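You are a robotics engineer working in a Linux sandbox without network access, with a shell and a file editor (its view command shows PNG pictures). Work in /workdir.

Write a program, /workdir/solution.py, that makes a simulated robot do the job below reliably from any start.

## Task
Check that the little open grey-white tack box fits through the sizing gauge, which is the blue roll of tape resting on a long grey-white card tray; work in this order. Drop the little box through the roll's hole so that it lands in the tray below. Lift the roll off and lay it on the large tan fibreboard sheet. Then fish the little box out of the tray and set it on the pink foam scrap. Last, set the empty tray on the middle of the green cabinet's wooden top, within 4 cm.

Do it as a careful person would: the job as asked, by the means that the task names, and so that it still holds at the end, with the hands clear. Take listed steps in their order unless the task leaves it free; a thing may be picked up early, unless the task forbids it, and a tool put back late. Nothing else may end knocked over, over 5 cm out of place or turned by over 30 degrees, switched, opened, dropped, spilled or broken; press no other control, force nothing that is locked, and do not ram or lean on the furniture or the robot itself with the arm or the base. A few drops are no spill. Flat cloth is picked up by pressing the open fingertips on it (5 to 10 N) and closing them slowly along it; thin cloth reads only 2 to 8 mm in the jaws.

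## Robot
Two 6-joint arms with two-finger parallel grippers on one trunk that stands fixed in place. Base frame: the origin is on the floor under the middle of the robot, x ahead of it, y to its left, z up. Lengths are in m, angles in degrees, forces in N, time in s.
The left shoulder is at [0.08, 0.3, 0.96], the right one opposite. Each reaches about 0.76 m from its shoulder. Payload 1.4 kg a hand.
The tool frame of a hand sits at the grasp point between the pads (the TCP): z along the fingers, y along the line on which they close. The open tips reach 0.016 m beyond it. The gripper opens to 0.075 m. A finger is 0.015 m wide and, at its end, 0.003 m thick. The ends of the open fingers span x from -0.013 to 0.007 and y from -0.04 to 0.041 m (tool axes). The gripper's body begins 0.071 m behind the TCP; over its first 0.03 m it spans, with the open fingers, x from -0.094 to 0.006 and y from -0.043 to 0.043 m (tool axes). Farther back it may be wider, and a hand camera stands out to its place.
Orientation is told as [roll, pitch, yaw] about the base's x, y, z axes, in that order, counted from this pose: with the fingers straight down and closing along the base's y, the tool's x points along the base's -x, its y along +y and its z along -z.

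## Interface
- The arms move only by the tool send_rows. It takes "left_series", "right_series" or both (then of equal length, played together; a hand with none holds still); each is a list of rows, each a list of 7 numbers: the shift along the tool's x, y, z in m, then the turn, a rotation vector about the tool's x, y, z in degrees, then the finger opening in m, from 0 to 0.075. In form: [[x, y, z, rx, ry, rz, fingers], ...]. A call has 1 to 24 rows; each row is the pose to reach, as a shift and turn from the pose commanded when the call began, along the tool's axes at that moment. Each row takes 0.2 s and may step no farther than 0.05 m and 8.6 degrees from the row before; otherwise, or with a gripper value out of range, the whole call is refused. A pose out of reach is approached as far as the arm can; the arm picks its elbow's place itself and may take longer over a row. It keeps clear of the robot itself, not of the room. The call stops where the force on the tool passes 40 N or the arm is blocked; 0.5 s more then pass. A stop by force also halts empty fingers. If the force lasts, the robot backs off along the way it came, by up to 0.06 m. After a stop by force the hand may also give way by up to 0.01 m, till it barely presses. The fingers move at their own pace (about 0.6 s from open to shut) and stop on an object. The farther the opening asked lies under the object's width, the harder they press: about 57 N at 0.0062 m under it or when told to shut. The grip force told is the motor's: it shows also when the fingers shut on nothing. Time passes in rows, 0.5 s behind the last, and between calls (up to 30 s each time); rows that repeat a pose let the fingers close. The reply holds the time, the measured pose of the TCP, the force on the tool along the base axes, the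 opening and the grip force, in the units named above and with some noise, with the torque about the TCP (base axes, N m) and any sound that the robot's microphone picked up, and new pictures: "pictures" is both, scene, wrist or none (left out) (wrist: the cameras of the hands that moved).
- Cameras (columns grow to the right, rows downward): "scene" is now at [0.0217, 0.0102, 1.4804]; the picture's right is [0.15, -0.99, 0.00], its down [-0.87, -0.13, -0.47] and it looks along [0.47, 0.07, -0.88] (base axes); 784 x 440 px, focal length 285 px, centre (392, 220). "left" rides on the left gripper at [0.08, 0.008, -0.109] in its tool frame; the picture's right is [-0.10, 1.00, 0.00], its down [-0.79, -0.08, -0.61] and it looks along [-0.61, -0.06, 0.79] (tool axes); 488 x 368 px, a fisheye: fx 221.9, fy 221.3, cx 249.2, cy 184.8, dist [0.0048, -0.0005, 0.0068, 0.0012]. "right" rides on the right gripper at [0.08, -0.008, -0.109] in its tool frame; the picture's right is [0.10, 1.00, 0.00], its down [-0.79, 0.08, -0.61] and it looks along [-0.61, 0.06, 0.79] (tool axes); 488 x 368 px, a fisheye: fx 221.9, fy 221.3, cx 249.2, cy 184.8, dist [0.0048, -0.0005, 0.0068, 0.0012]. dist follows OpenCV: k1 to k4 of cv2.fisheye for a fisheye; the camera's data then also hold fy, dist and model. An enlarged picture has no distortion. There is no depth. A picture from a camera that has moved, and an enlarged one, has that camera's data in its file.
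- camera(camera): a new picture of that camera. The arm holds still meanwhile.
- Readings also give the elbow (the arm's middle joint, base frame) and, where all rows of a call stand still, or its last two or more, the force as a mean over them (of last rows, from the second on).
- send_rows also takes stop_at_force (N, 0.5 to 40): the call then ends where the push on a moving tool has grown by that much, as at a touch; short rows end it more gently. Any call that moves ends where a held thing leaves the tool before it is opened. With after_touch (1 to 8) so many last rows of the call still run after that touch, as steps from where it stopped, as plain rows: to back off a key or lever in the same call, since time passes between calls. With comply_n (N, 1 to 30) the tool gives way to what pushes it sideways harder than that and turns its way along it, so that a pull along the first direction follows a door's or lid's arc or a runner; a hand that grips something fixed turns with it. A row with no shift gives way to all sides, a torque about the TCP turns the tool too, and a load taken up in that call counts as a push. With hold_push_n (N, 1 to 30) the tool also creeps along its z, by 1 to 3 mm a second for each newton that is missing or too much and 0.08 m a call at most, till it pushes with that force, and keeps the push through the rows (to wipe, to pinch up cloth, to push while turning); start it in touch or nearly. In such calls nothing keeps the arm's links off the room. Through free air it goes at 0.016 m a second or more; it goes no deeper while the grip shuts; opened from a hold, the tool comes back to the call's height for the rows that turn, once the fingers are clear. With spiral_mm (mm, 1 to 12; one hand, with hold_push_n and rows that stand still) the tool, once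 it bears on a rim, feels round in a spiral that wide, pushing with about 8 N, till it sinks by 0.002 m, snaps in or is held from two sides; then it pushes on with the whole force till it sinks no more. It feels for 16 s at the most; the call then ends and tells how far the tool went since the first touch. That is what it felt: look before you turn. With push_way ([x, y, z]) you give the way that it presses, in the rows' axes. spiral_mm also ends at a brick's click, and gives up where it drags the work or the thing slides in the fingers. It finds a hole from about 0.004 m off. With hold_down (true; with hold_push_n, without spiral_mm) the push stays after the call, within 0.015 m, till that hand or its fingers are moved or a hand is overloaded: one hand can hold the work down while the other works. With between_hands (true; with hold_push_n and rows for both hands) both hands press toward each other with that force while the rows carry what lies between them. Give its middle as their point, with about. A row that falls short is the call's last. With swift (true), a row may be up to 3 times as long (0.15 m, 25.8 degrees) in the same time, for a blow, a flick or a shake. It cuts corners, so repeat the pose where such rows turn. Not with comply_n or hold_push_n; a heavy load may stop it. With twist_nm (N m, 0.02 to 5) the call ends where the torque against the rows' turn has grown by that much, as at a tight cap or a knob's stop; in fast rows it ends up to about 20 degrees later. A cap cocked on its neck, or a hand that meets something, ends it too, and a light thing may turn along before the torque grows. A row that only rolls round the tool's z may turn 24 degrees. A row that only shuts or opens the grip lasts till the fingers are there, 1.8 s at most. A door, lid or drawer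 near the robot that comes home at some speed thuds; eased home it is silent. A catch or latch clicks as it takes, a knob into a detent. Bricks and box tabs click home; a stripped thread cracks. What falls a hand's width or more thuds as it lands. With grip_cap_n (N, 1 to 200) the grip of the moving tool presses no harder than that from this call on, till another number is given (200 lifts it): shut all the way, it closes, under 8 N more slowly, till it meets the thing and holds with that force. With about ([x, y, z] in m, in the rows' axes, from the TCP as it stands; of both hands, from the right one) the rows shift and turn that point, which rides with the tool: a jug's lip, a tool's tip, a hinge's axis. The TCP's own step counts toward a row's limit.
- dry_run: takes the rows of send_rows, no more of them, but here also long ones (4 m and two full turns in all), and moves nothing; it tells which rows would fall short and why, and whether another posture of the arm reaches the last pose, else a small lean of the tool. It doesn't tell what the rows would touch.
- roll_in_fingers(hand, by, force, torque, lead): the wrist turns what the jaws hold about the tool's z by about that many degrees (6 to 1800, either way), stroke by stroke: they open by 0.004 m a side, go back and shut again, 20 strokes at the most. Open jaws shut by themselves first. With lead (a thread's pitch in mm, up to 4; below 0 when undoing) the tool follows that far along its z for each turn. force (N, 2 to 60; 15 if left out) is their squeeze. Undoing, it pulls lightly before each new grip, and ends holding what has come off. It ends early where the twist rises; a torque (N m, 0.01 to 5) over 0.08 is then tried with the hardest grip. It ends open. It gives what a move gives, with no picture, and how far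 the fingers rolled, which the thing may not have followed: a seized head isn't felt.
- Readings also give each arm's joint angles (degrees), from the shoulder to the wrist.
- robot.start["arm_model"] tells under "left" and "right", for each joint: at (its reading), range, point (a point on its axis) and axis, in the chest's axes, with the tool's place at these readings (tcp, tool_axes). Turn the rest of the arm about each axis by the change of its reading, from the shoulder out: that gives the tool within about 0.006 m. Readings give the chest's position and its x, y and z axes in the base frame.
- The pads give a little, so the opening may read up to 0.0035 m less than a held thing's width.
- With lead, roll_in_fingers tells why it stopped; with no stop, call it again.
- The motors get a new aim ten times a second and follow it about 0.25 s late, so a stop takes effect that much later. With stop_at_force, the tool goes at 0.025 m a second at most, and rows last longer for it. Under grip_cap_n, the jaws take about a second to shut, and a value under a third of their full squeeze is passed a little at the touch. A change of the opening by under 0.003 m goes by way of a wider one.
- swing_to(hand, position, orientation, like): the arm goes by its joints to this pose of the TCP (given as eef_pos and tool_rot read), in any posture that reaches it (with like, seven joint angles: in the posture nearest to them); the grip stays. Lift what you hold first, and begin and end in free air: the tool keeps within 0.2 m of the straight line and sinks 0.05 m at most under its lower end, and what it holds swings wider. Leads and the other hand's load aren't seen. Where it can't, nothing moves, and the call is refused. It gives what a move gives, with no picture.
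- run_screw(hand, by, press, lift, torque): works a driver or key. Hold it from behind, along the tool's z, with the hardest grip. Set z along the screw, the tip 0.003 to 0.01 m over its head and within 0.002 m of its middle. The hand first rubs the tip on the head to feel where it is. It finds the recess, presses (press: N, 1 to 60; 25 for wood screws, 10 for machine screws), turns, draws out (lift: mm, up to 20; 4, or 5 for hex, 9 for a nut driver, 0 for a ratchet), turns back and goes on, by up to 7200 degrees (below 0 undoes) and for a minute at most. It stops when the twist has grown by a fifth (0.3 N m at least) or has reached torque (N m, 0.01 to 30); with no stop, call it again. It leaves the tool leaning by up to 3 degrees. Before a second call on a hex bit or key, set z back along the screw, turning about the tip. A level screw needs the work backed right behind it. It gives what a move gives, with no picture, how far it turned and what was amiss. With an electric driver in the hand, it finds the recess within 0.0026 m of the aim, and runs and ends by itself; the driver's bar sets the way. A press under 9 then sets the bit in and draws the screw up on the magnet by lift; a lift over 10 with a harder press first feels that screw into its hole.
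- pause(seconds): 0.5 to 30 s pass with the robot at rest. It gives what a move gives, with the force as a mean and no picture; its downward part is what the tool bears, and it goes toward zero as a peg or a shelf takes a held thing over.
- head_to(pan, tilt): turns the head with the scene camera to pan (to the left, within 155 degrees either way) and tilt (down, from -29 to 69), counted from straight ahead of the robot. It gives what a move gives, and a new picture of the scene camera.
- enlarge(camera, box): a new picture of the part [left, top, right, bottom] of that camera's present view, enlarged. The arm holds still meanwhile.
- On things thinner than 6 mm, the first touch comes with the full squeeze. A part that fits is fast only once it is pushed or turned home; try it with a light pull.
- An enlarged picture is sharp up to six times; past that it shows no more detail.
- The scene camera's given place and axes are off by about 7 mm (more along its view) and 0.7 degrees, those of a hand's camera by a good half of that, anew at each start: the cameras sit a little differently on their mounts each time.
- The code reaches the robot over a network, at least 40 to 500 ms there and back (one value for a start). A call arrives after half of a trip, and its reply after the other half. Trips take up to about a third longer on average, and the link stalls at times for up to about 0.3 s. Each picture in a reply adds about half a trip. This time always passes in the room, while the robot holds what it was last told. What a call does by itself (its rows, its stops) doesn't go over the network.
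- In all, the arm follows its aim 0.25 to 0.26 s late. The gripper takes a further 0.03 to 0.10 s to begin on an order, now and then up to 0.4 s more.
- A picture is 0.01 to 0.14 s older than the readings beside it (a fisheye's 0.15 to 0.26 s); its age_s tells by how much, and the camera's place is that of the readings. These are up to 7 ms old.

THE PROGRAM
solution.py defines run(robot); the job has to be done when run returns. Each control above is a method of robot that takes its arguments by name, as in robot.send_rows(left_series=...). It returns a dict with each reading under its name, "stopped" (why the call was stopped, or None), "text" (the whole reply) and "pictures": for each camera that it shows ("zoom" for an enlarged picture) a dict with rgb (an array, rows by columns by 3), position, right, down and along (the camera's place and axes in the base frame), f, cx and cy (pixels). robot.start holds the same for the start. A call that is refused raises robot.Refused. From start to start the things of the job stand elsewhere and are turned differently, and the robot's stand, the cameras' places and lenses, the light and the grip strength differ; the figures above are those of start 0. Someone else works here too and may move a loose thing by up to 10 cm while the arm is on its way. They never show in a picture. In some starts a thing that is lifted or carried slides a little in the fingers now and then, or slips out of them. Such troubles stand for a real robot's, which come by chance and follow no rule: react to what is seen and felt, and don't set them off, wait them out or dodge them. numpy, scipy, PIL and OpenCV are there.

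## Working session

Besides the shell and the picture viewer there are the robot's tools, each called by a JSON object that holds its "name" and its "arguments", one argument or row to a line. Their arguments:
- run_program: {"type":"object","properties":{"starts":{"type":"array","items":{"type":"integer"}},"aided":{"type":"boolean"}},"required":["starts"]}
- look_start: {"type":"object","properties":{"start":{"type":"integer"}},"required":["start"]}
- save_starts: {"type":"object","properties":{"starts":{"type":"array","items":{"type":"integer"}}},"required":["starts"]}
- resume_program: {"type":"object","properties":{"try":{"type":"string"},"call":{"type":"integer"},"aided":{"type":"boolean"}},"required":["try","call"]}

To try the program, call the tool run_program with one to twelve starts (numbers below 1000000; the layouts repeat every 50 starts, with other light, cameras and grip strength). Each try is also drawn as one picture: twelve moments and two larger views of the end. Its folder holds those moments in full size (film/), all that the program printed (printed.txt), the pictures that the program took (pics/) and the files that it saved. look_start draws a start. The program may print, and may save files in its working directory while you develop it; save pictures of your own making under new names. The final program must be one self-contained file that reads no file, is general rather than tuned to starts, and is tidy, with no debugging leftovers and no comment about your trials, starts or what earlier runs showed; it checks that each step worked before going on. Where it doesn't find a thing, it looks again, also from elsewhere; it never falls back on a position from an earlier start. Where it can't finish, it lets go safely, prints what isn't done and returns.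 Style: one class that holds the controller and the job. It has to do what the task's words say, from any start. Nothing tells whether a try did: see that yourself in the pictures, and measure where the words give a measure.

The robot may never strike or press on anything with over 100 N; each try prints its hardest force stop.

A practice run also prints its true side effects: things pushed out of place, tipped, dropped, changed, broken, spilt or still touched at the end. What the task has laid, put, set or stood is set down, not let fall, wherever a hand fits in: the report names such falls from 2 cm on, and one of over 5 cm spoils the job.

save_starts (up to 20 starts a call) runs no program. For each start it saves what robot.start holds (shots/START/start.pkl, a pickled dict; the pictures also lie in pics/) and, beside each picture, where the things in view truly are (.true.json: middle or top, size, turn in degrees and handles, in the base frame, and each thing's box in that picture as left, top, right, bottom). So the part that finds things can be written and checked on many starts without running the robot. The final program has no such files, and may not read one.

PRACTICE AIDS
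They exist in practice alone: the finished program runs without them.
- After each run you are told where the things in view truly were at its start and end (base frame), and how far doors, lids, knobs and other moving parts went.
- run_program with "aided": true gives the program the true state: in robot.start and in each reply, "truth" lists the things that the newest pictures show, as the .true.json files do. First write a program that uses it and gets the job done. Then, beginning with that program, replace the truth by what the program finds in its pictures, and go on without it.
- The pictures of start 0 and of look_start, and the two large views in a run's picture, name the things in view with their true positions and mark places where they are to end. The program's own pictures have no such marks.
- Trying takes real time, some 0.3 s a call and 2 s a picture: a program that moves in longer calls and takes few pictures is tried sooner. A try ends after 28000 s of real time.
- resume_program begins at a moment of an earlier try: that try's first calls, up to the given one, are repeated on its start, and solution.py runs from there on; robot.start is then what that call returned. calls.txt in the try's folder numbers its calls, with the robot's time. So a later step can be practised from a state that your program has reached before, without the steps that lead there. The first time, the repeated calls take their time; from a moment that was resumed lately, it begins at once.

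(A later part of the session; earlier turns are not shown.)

View /workdir/dev/final0.png

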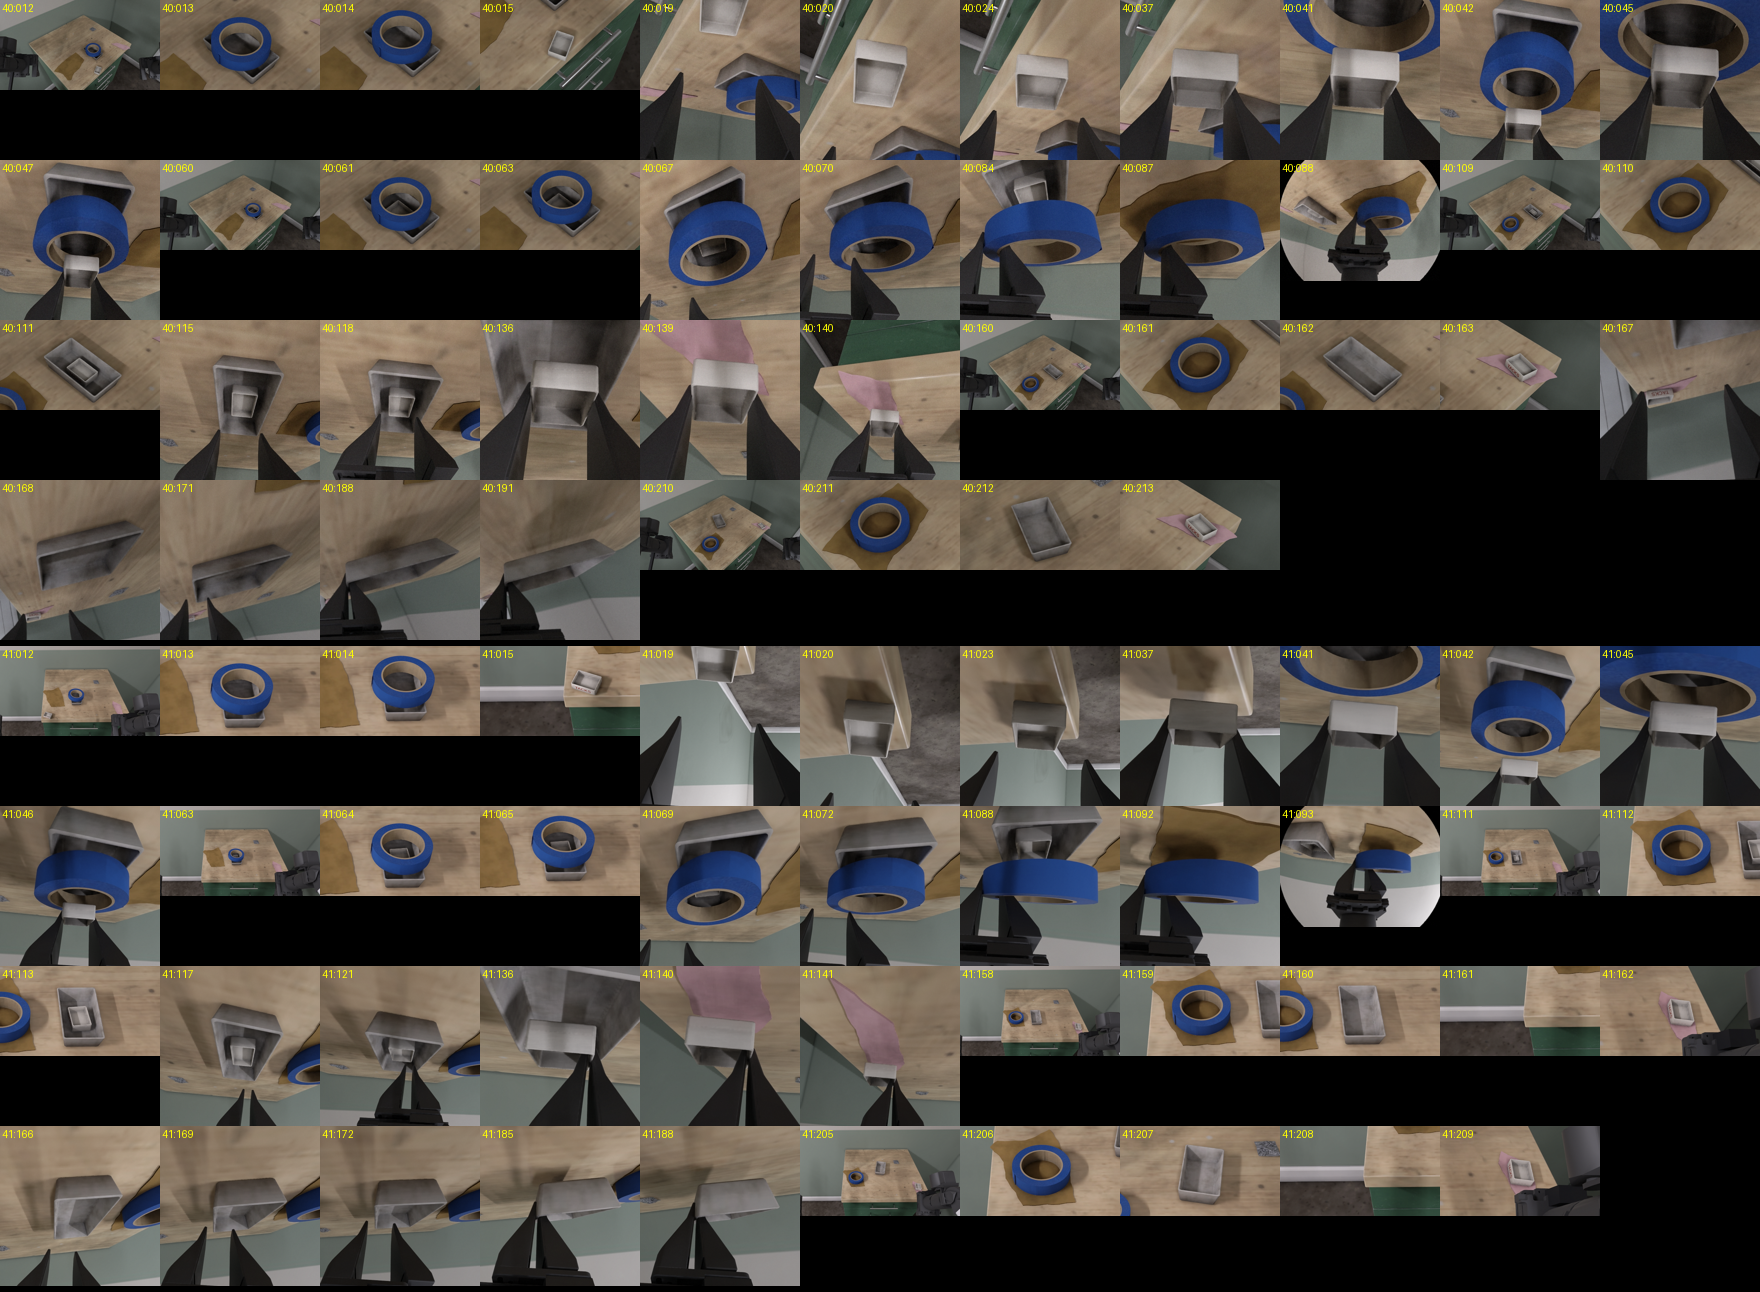

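View /workdir/dev/final1.png

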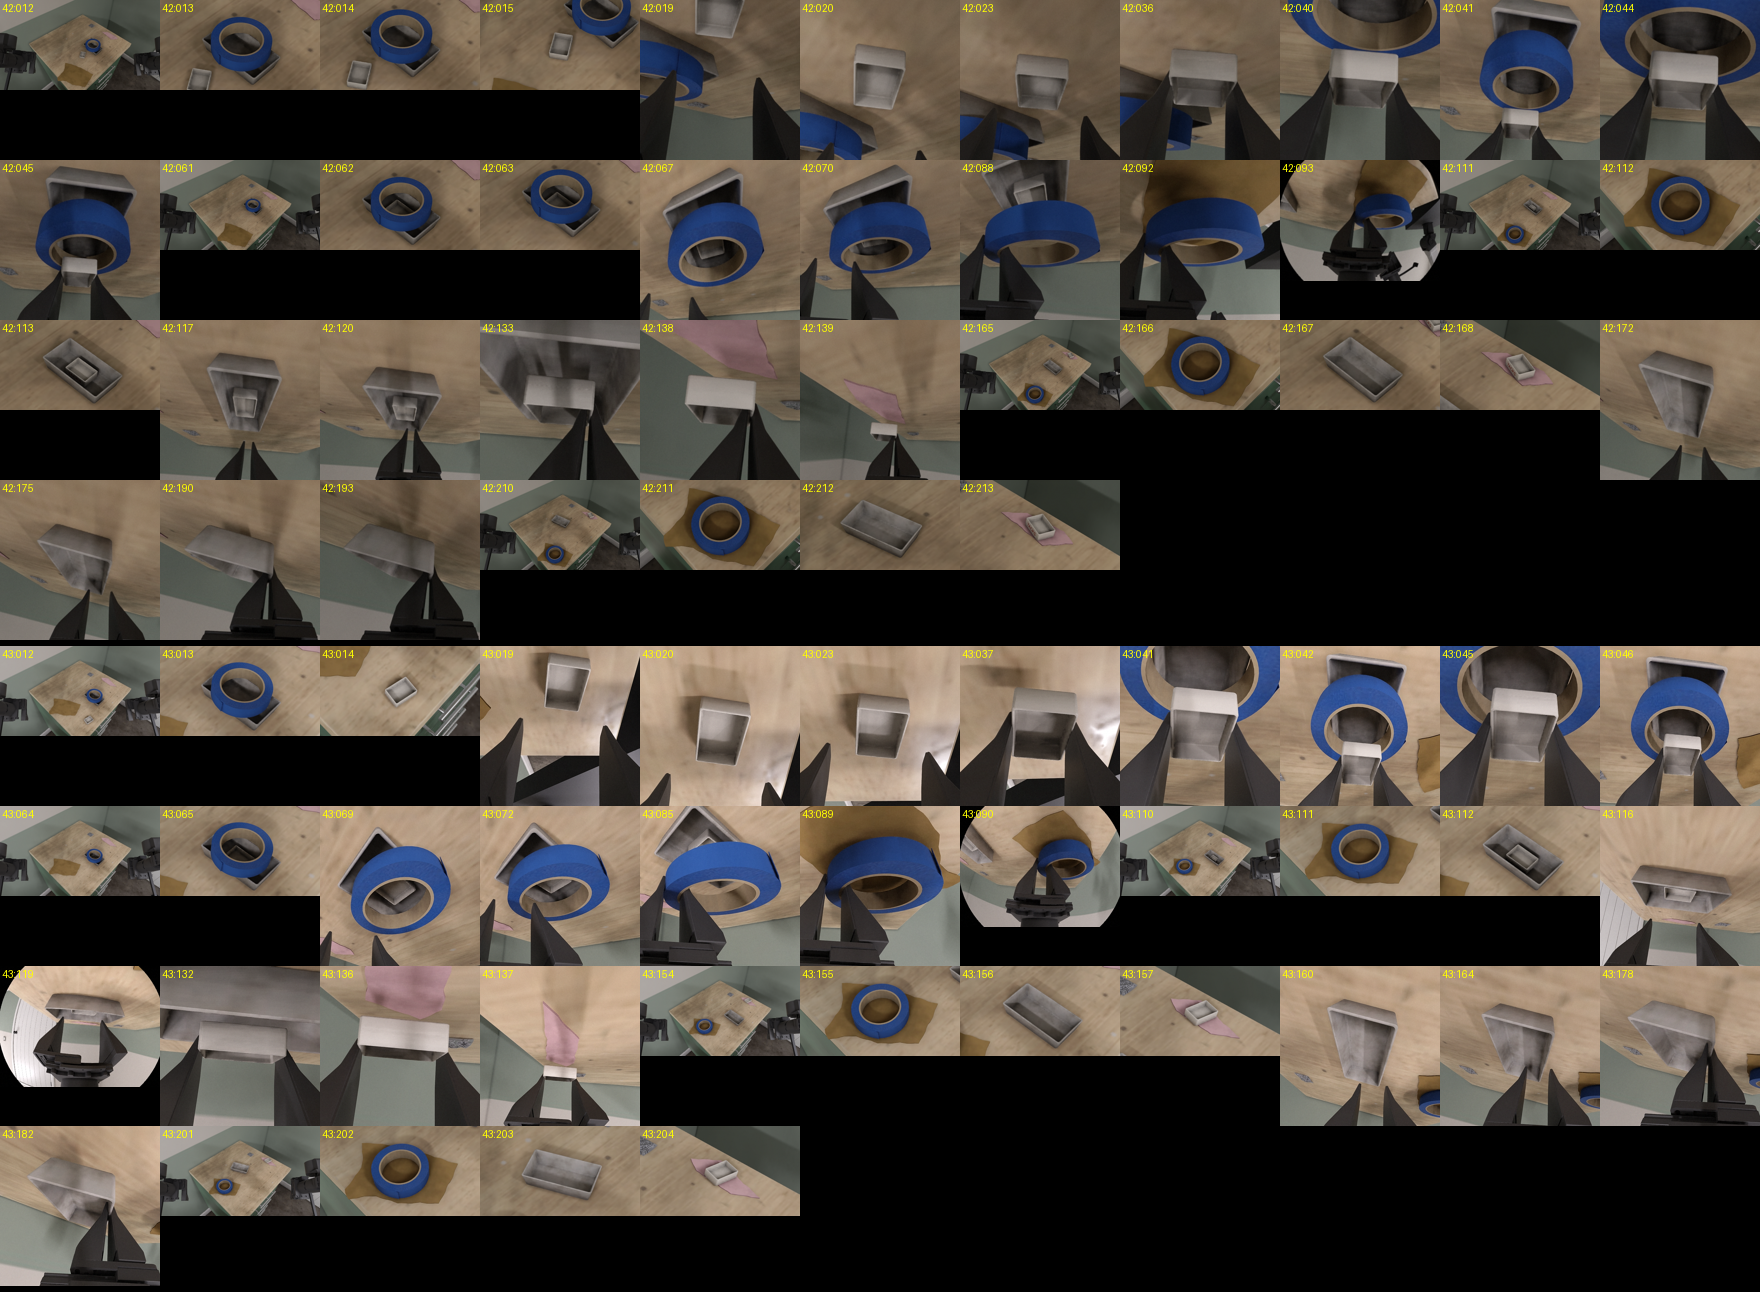

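View /workdir/dev/final2.png

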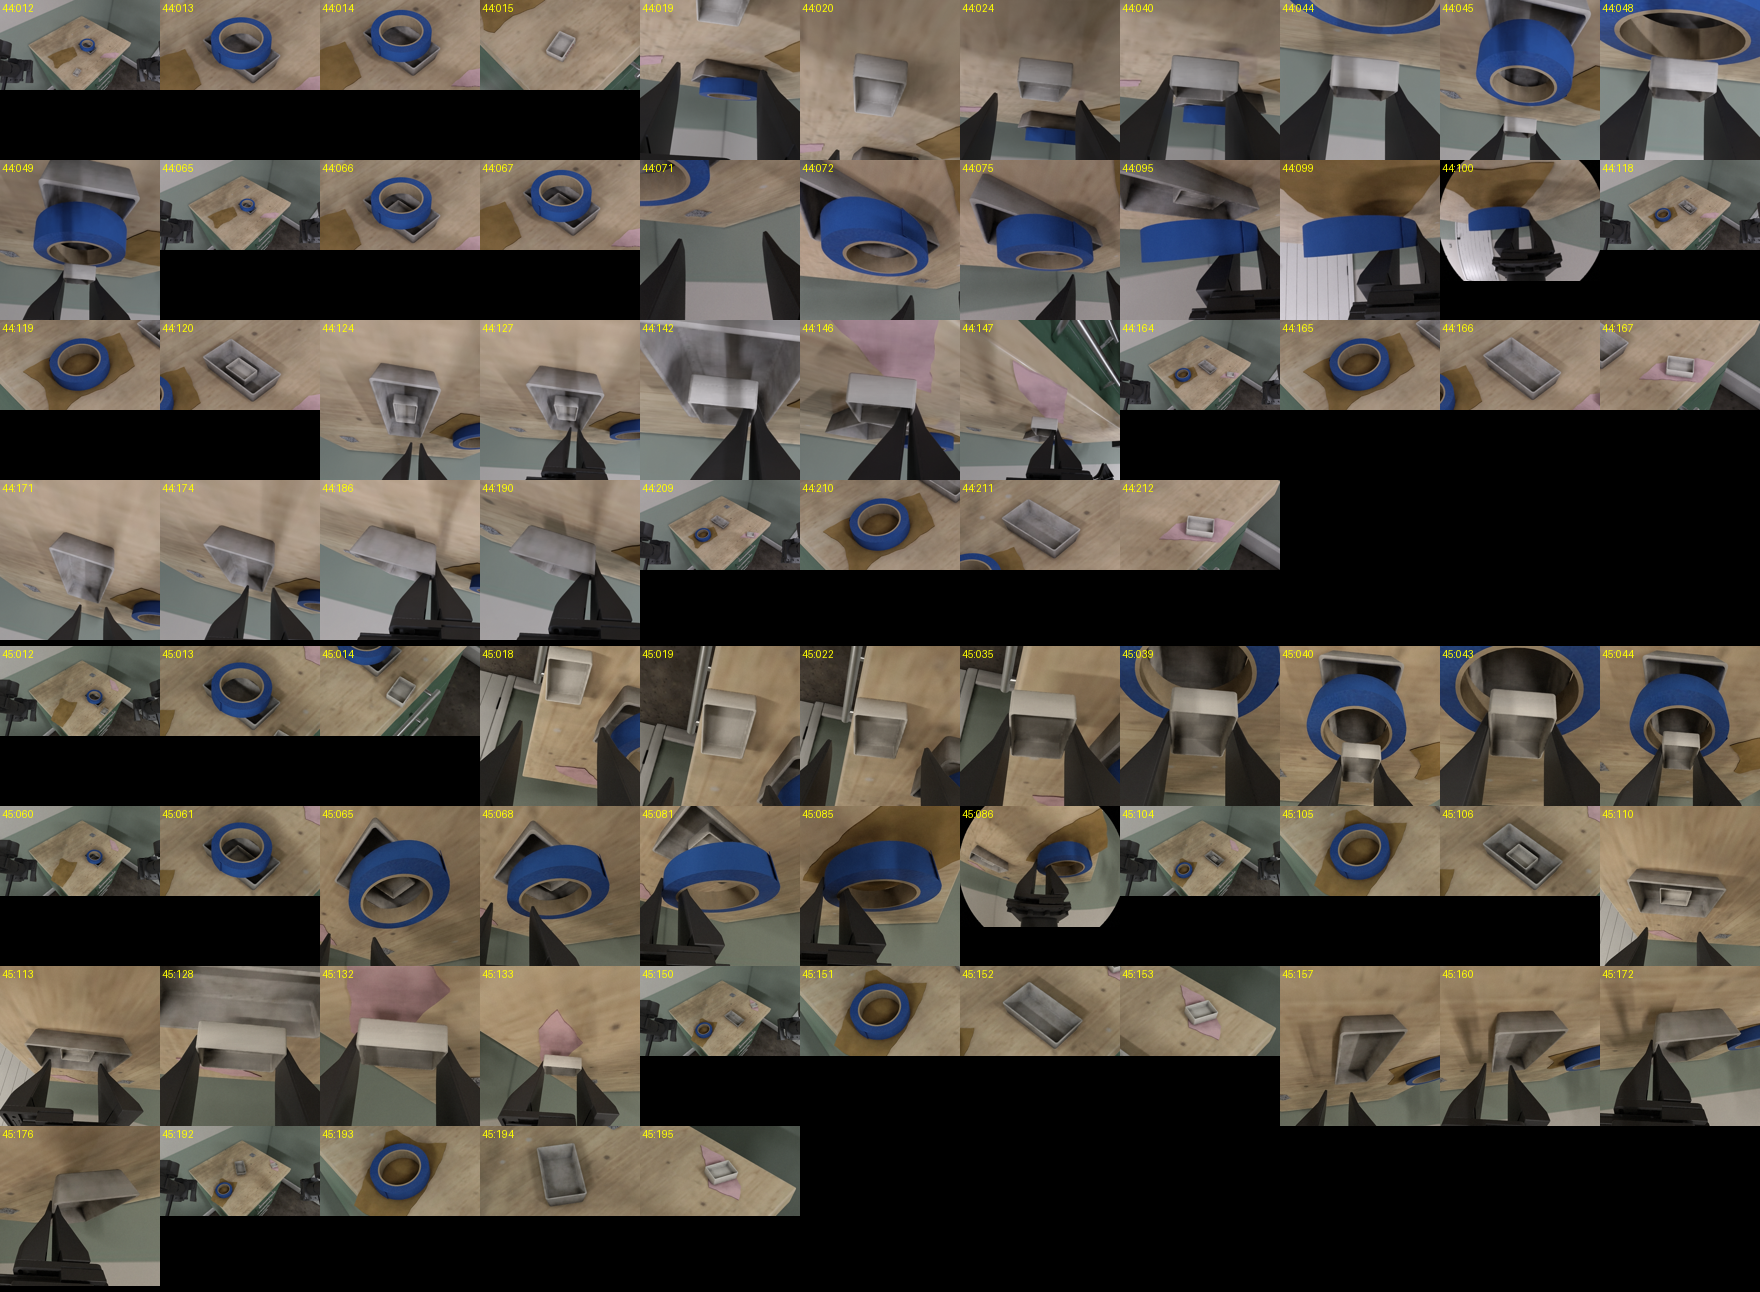

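View /workdir/dev/final3.png

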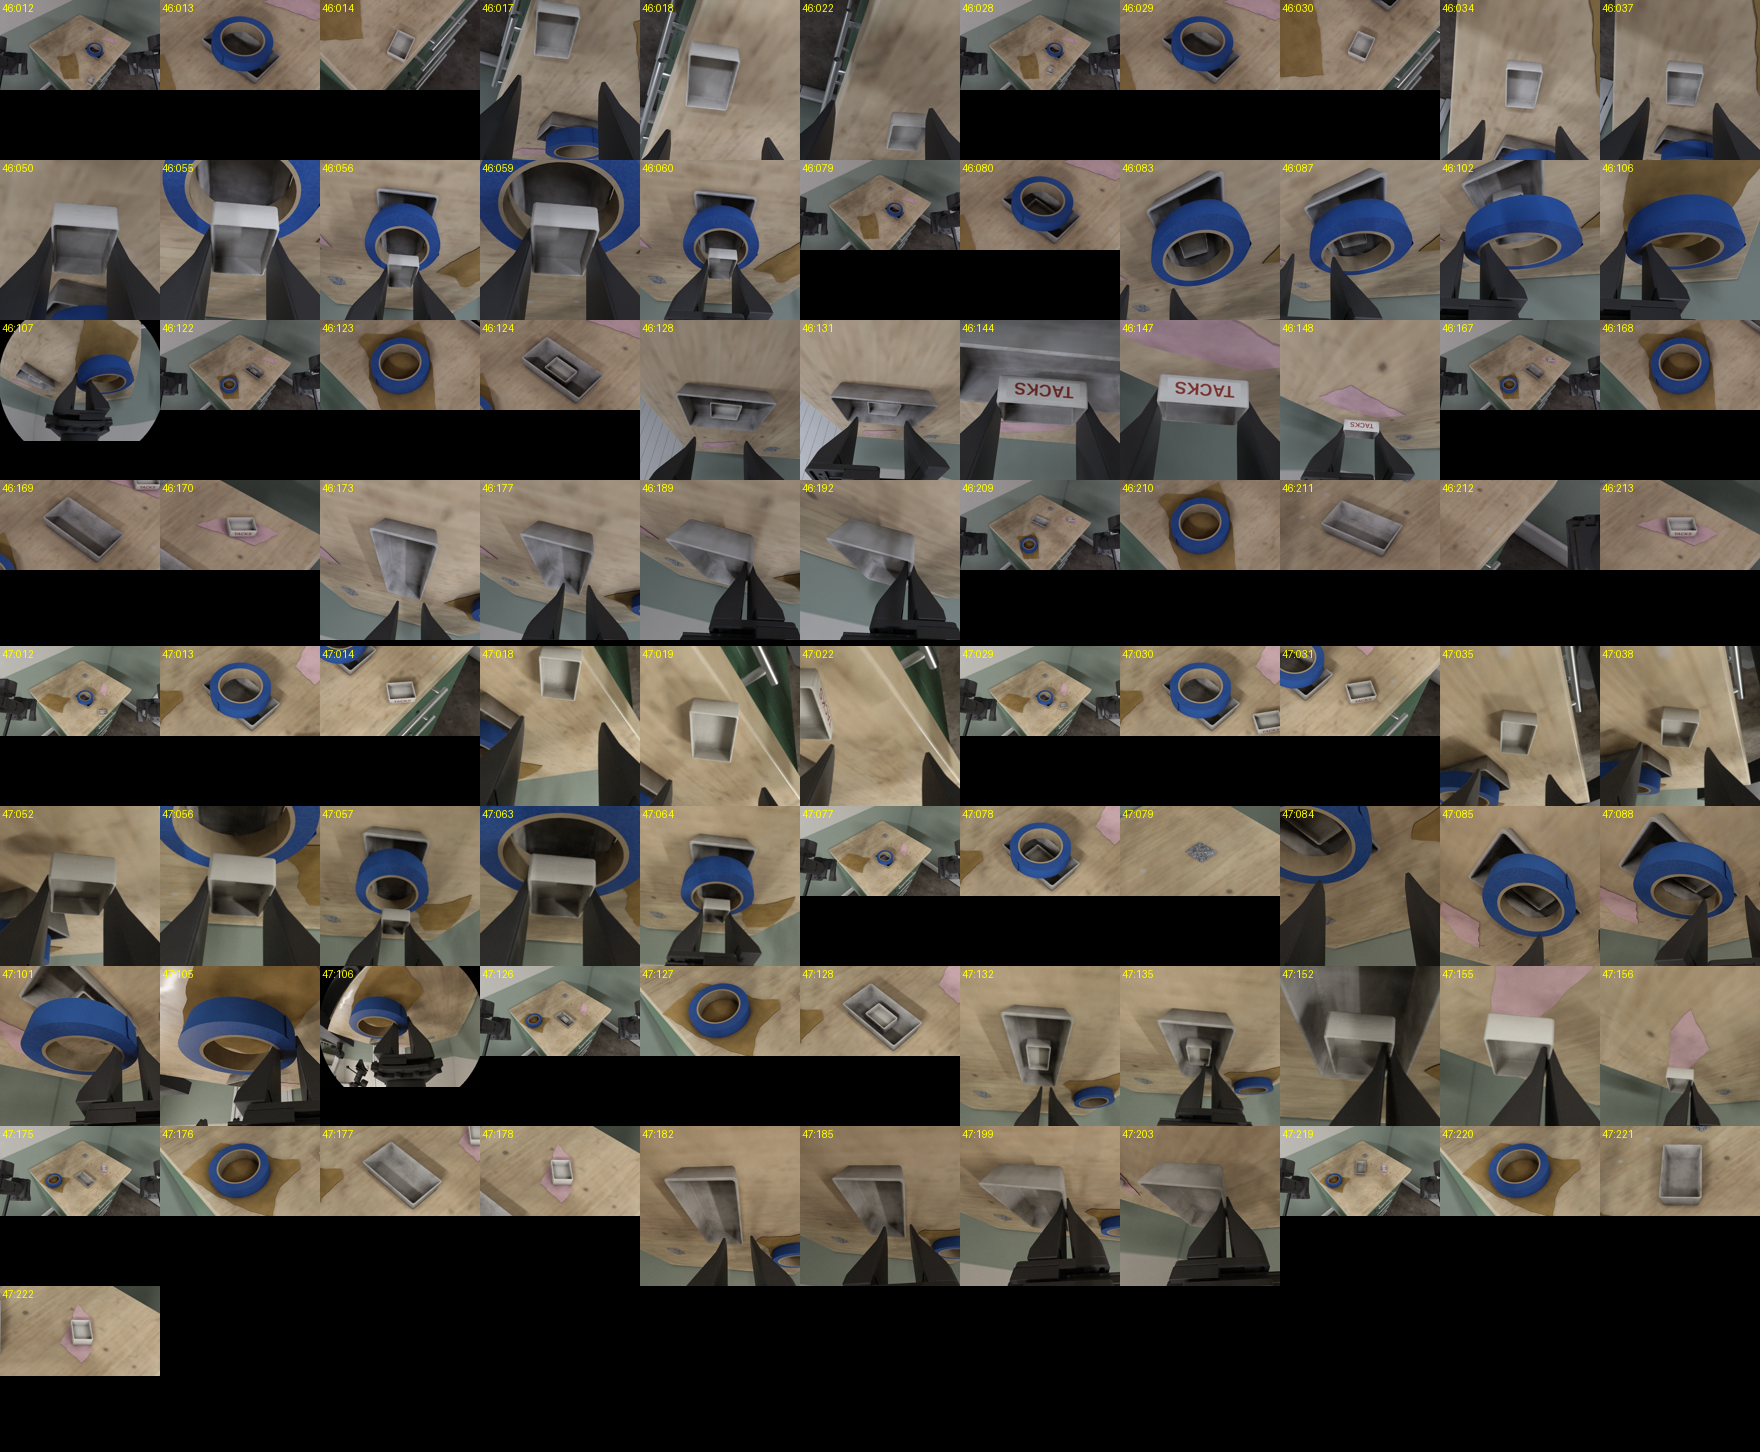

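View /workdir/dev/final4.png

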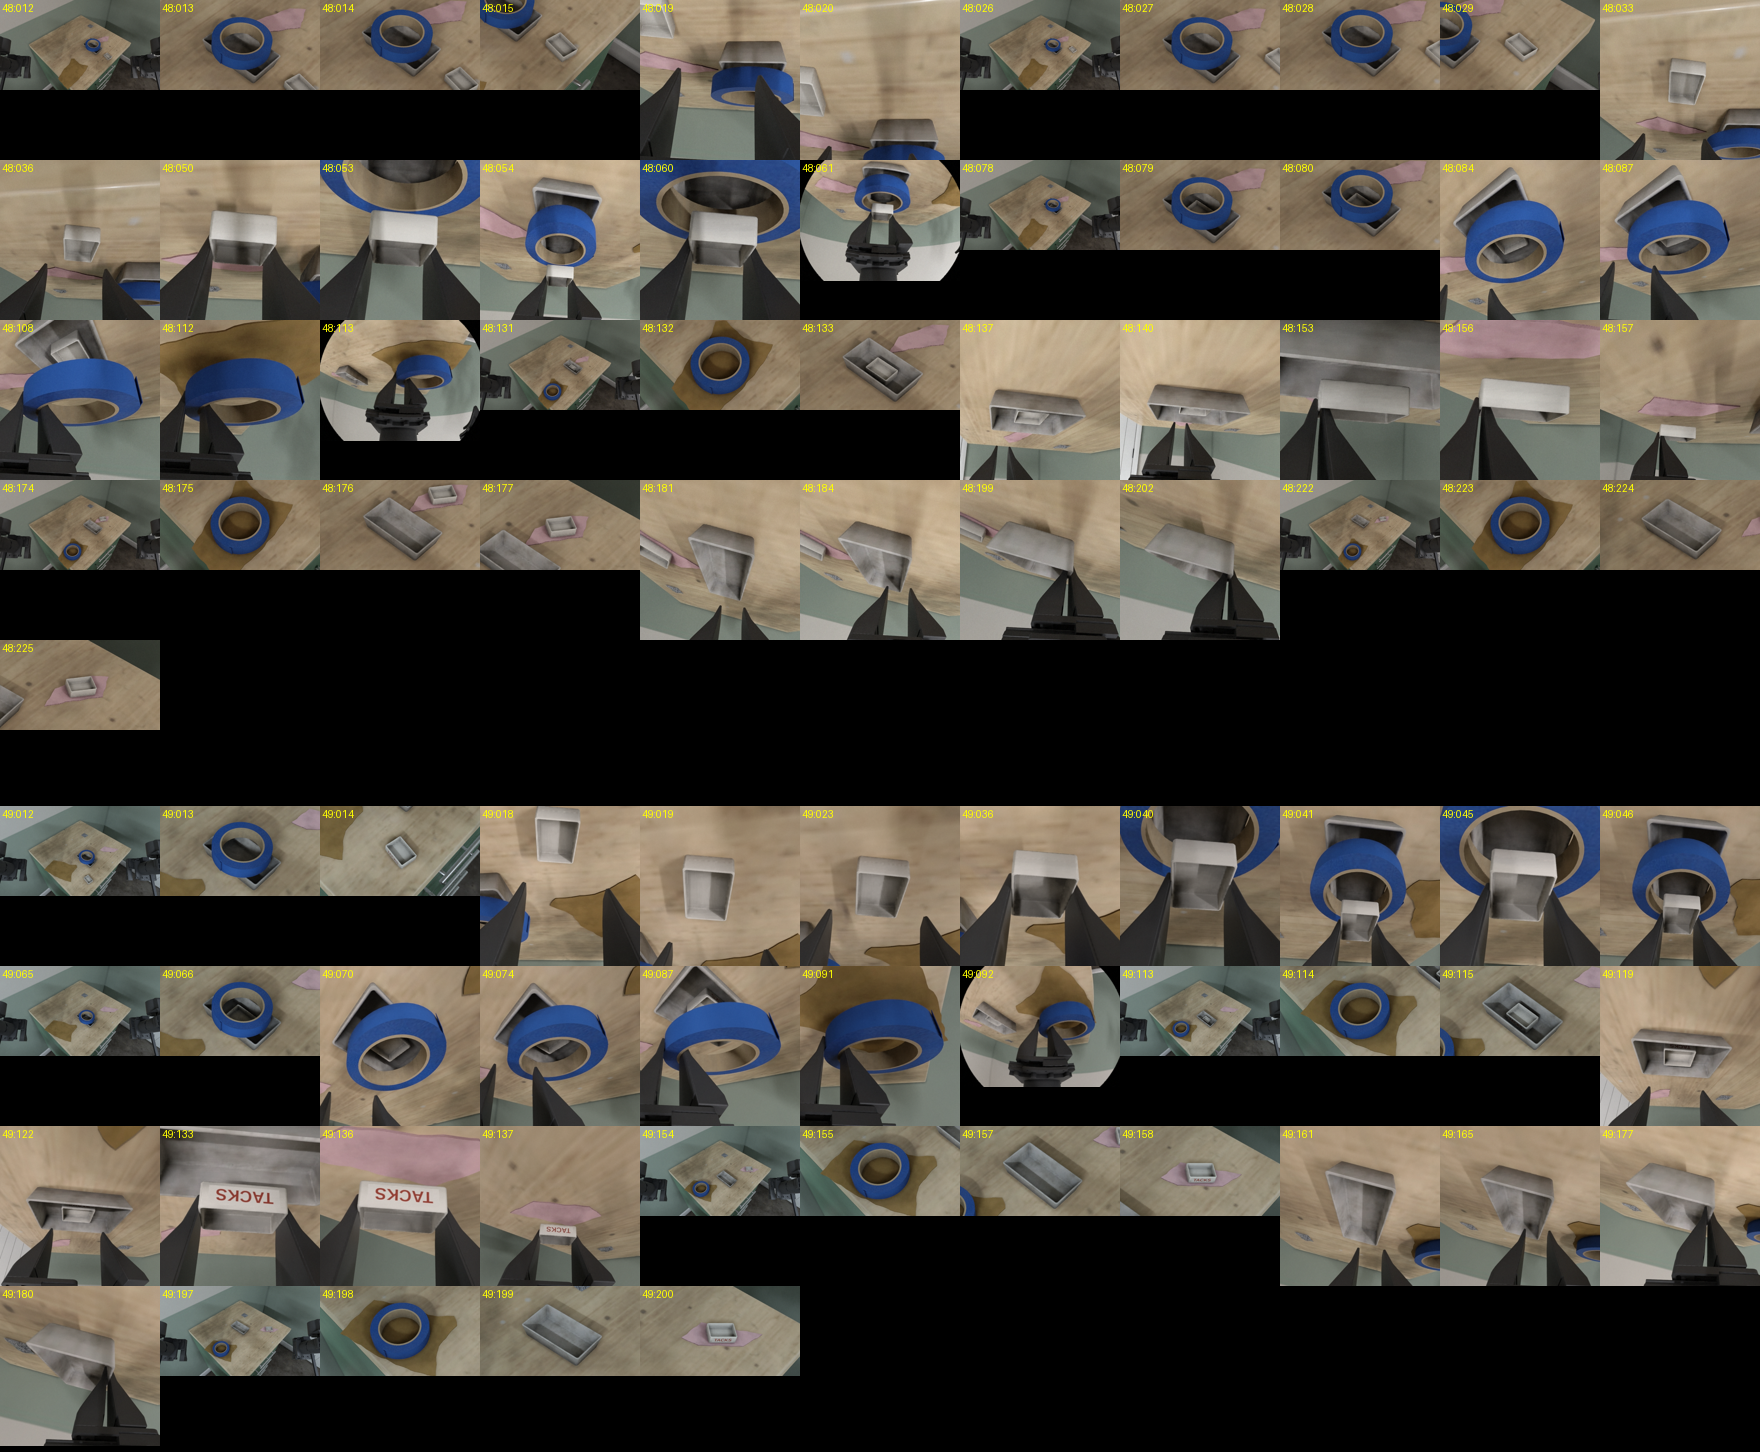

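```bash
cd /workdir; for s in 40 41 42 43 44 45 46 47 48 49; do cmp solution.py runs/024_start$s/solution.py && echo -n "same "; done; echo; python - <<'EOF'
import numpy as np
t={40:((.652,.088),(.642,.076)),41:((.755,-.194),(.758,-.2)),42:((.613,.037),(.607,.041)),43:((.608,-.026),(.607,-.03)),44:((.678,.04),(.677,.041)),45:((.608,.04),(.607,.041)),46:((.609,-.028),(.607,-.03)),47:((.609,.037),(.607,.041)),48:((.65,.004),(.642,.006)),49:((.608,-.027),(.607,-.03))}
print({k:round(100*float(np.linalg.norm(np.subtract(*v))),1) for k,v in t.items()})
EOF
```

```text
same same same same same same same same same same 
{40: 1.6, 41: 0.7, 42: 0.7, 43: 0.4, 44: 0.1, 45: 0.1, 46: 0.3, 47: 0.4, 48: 0.8, 49: 0.3}
```

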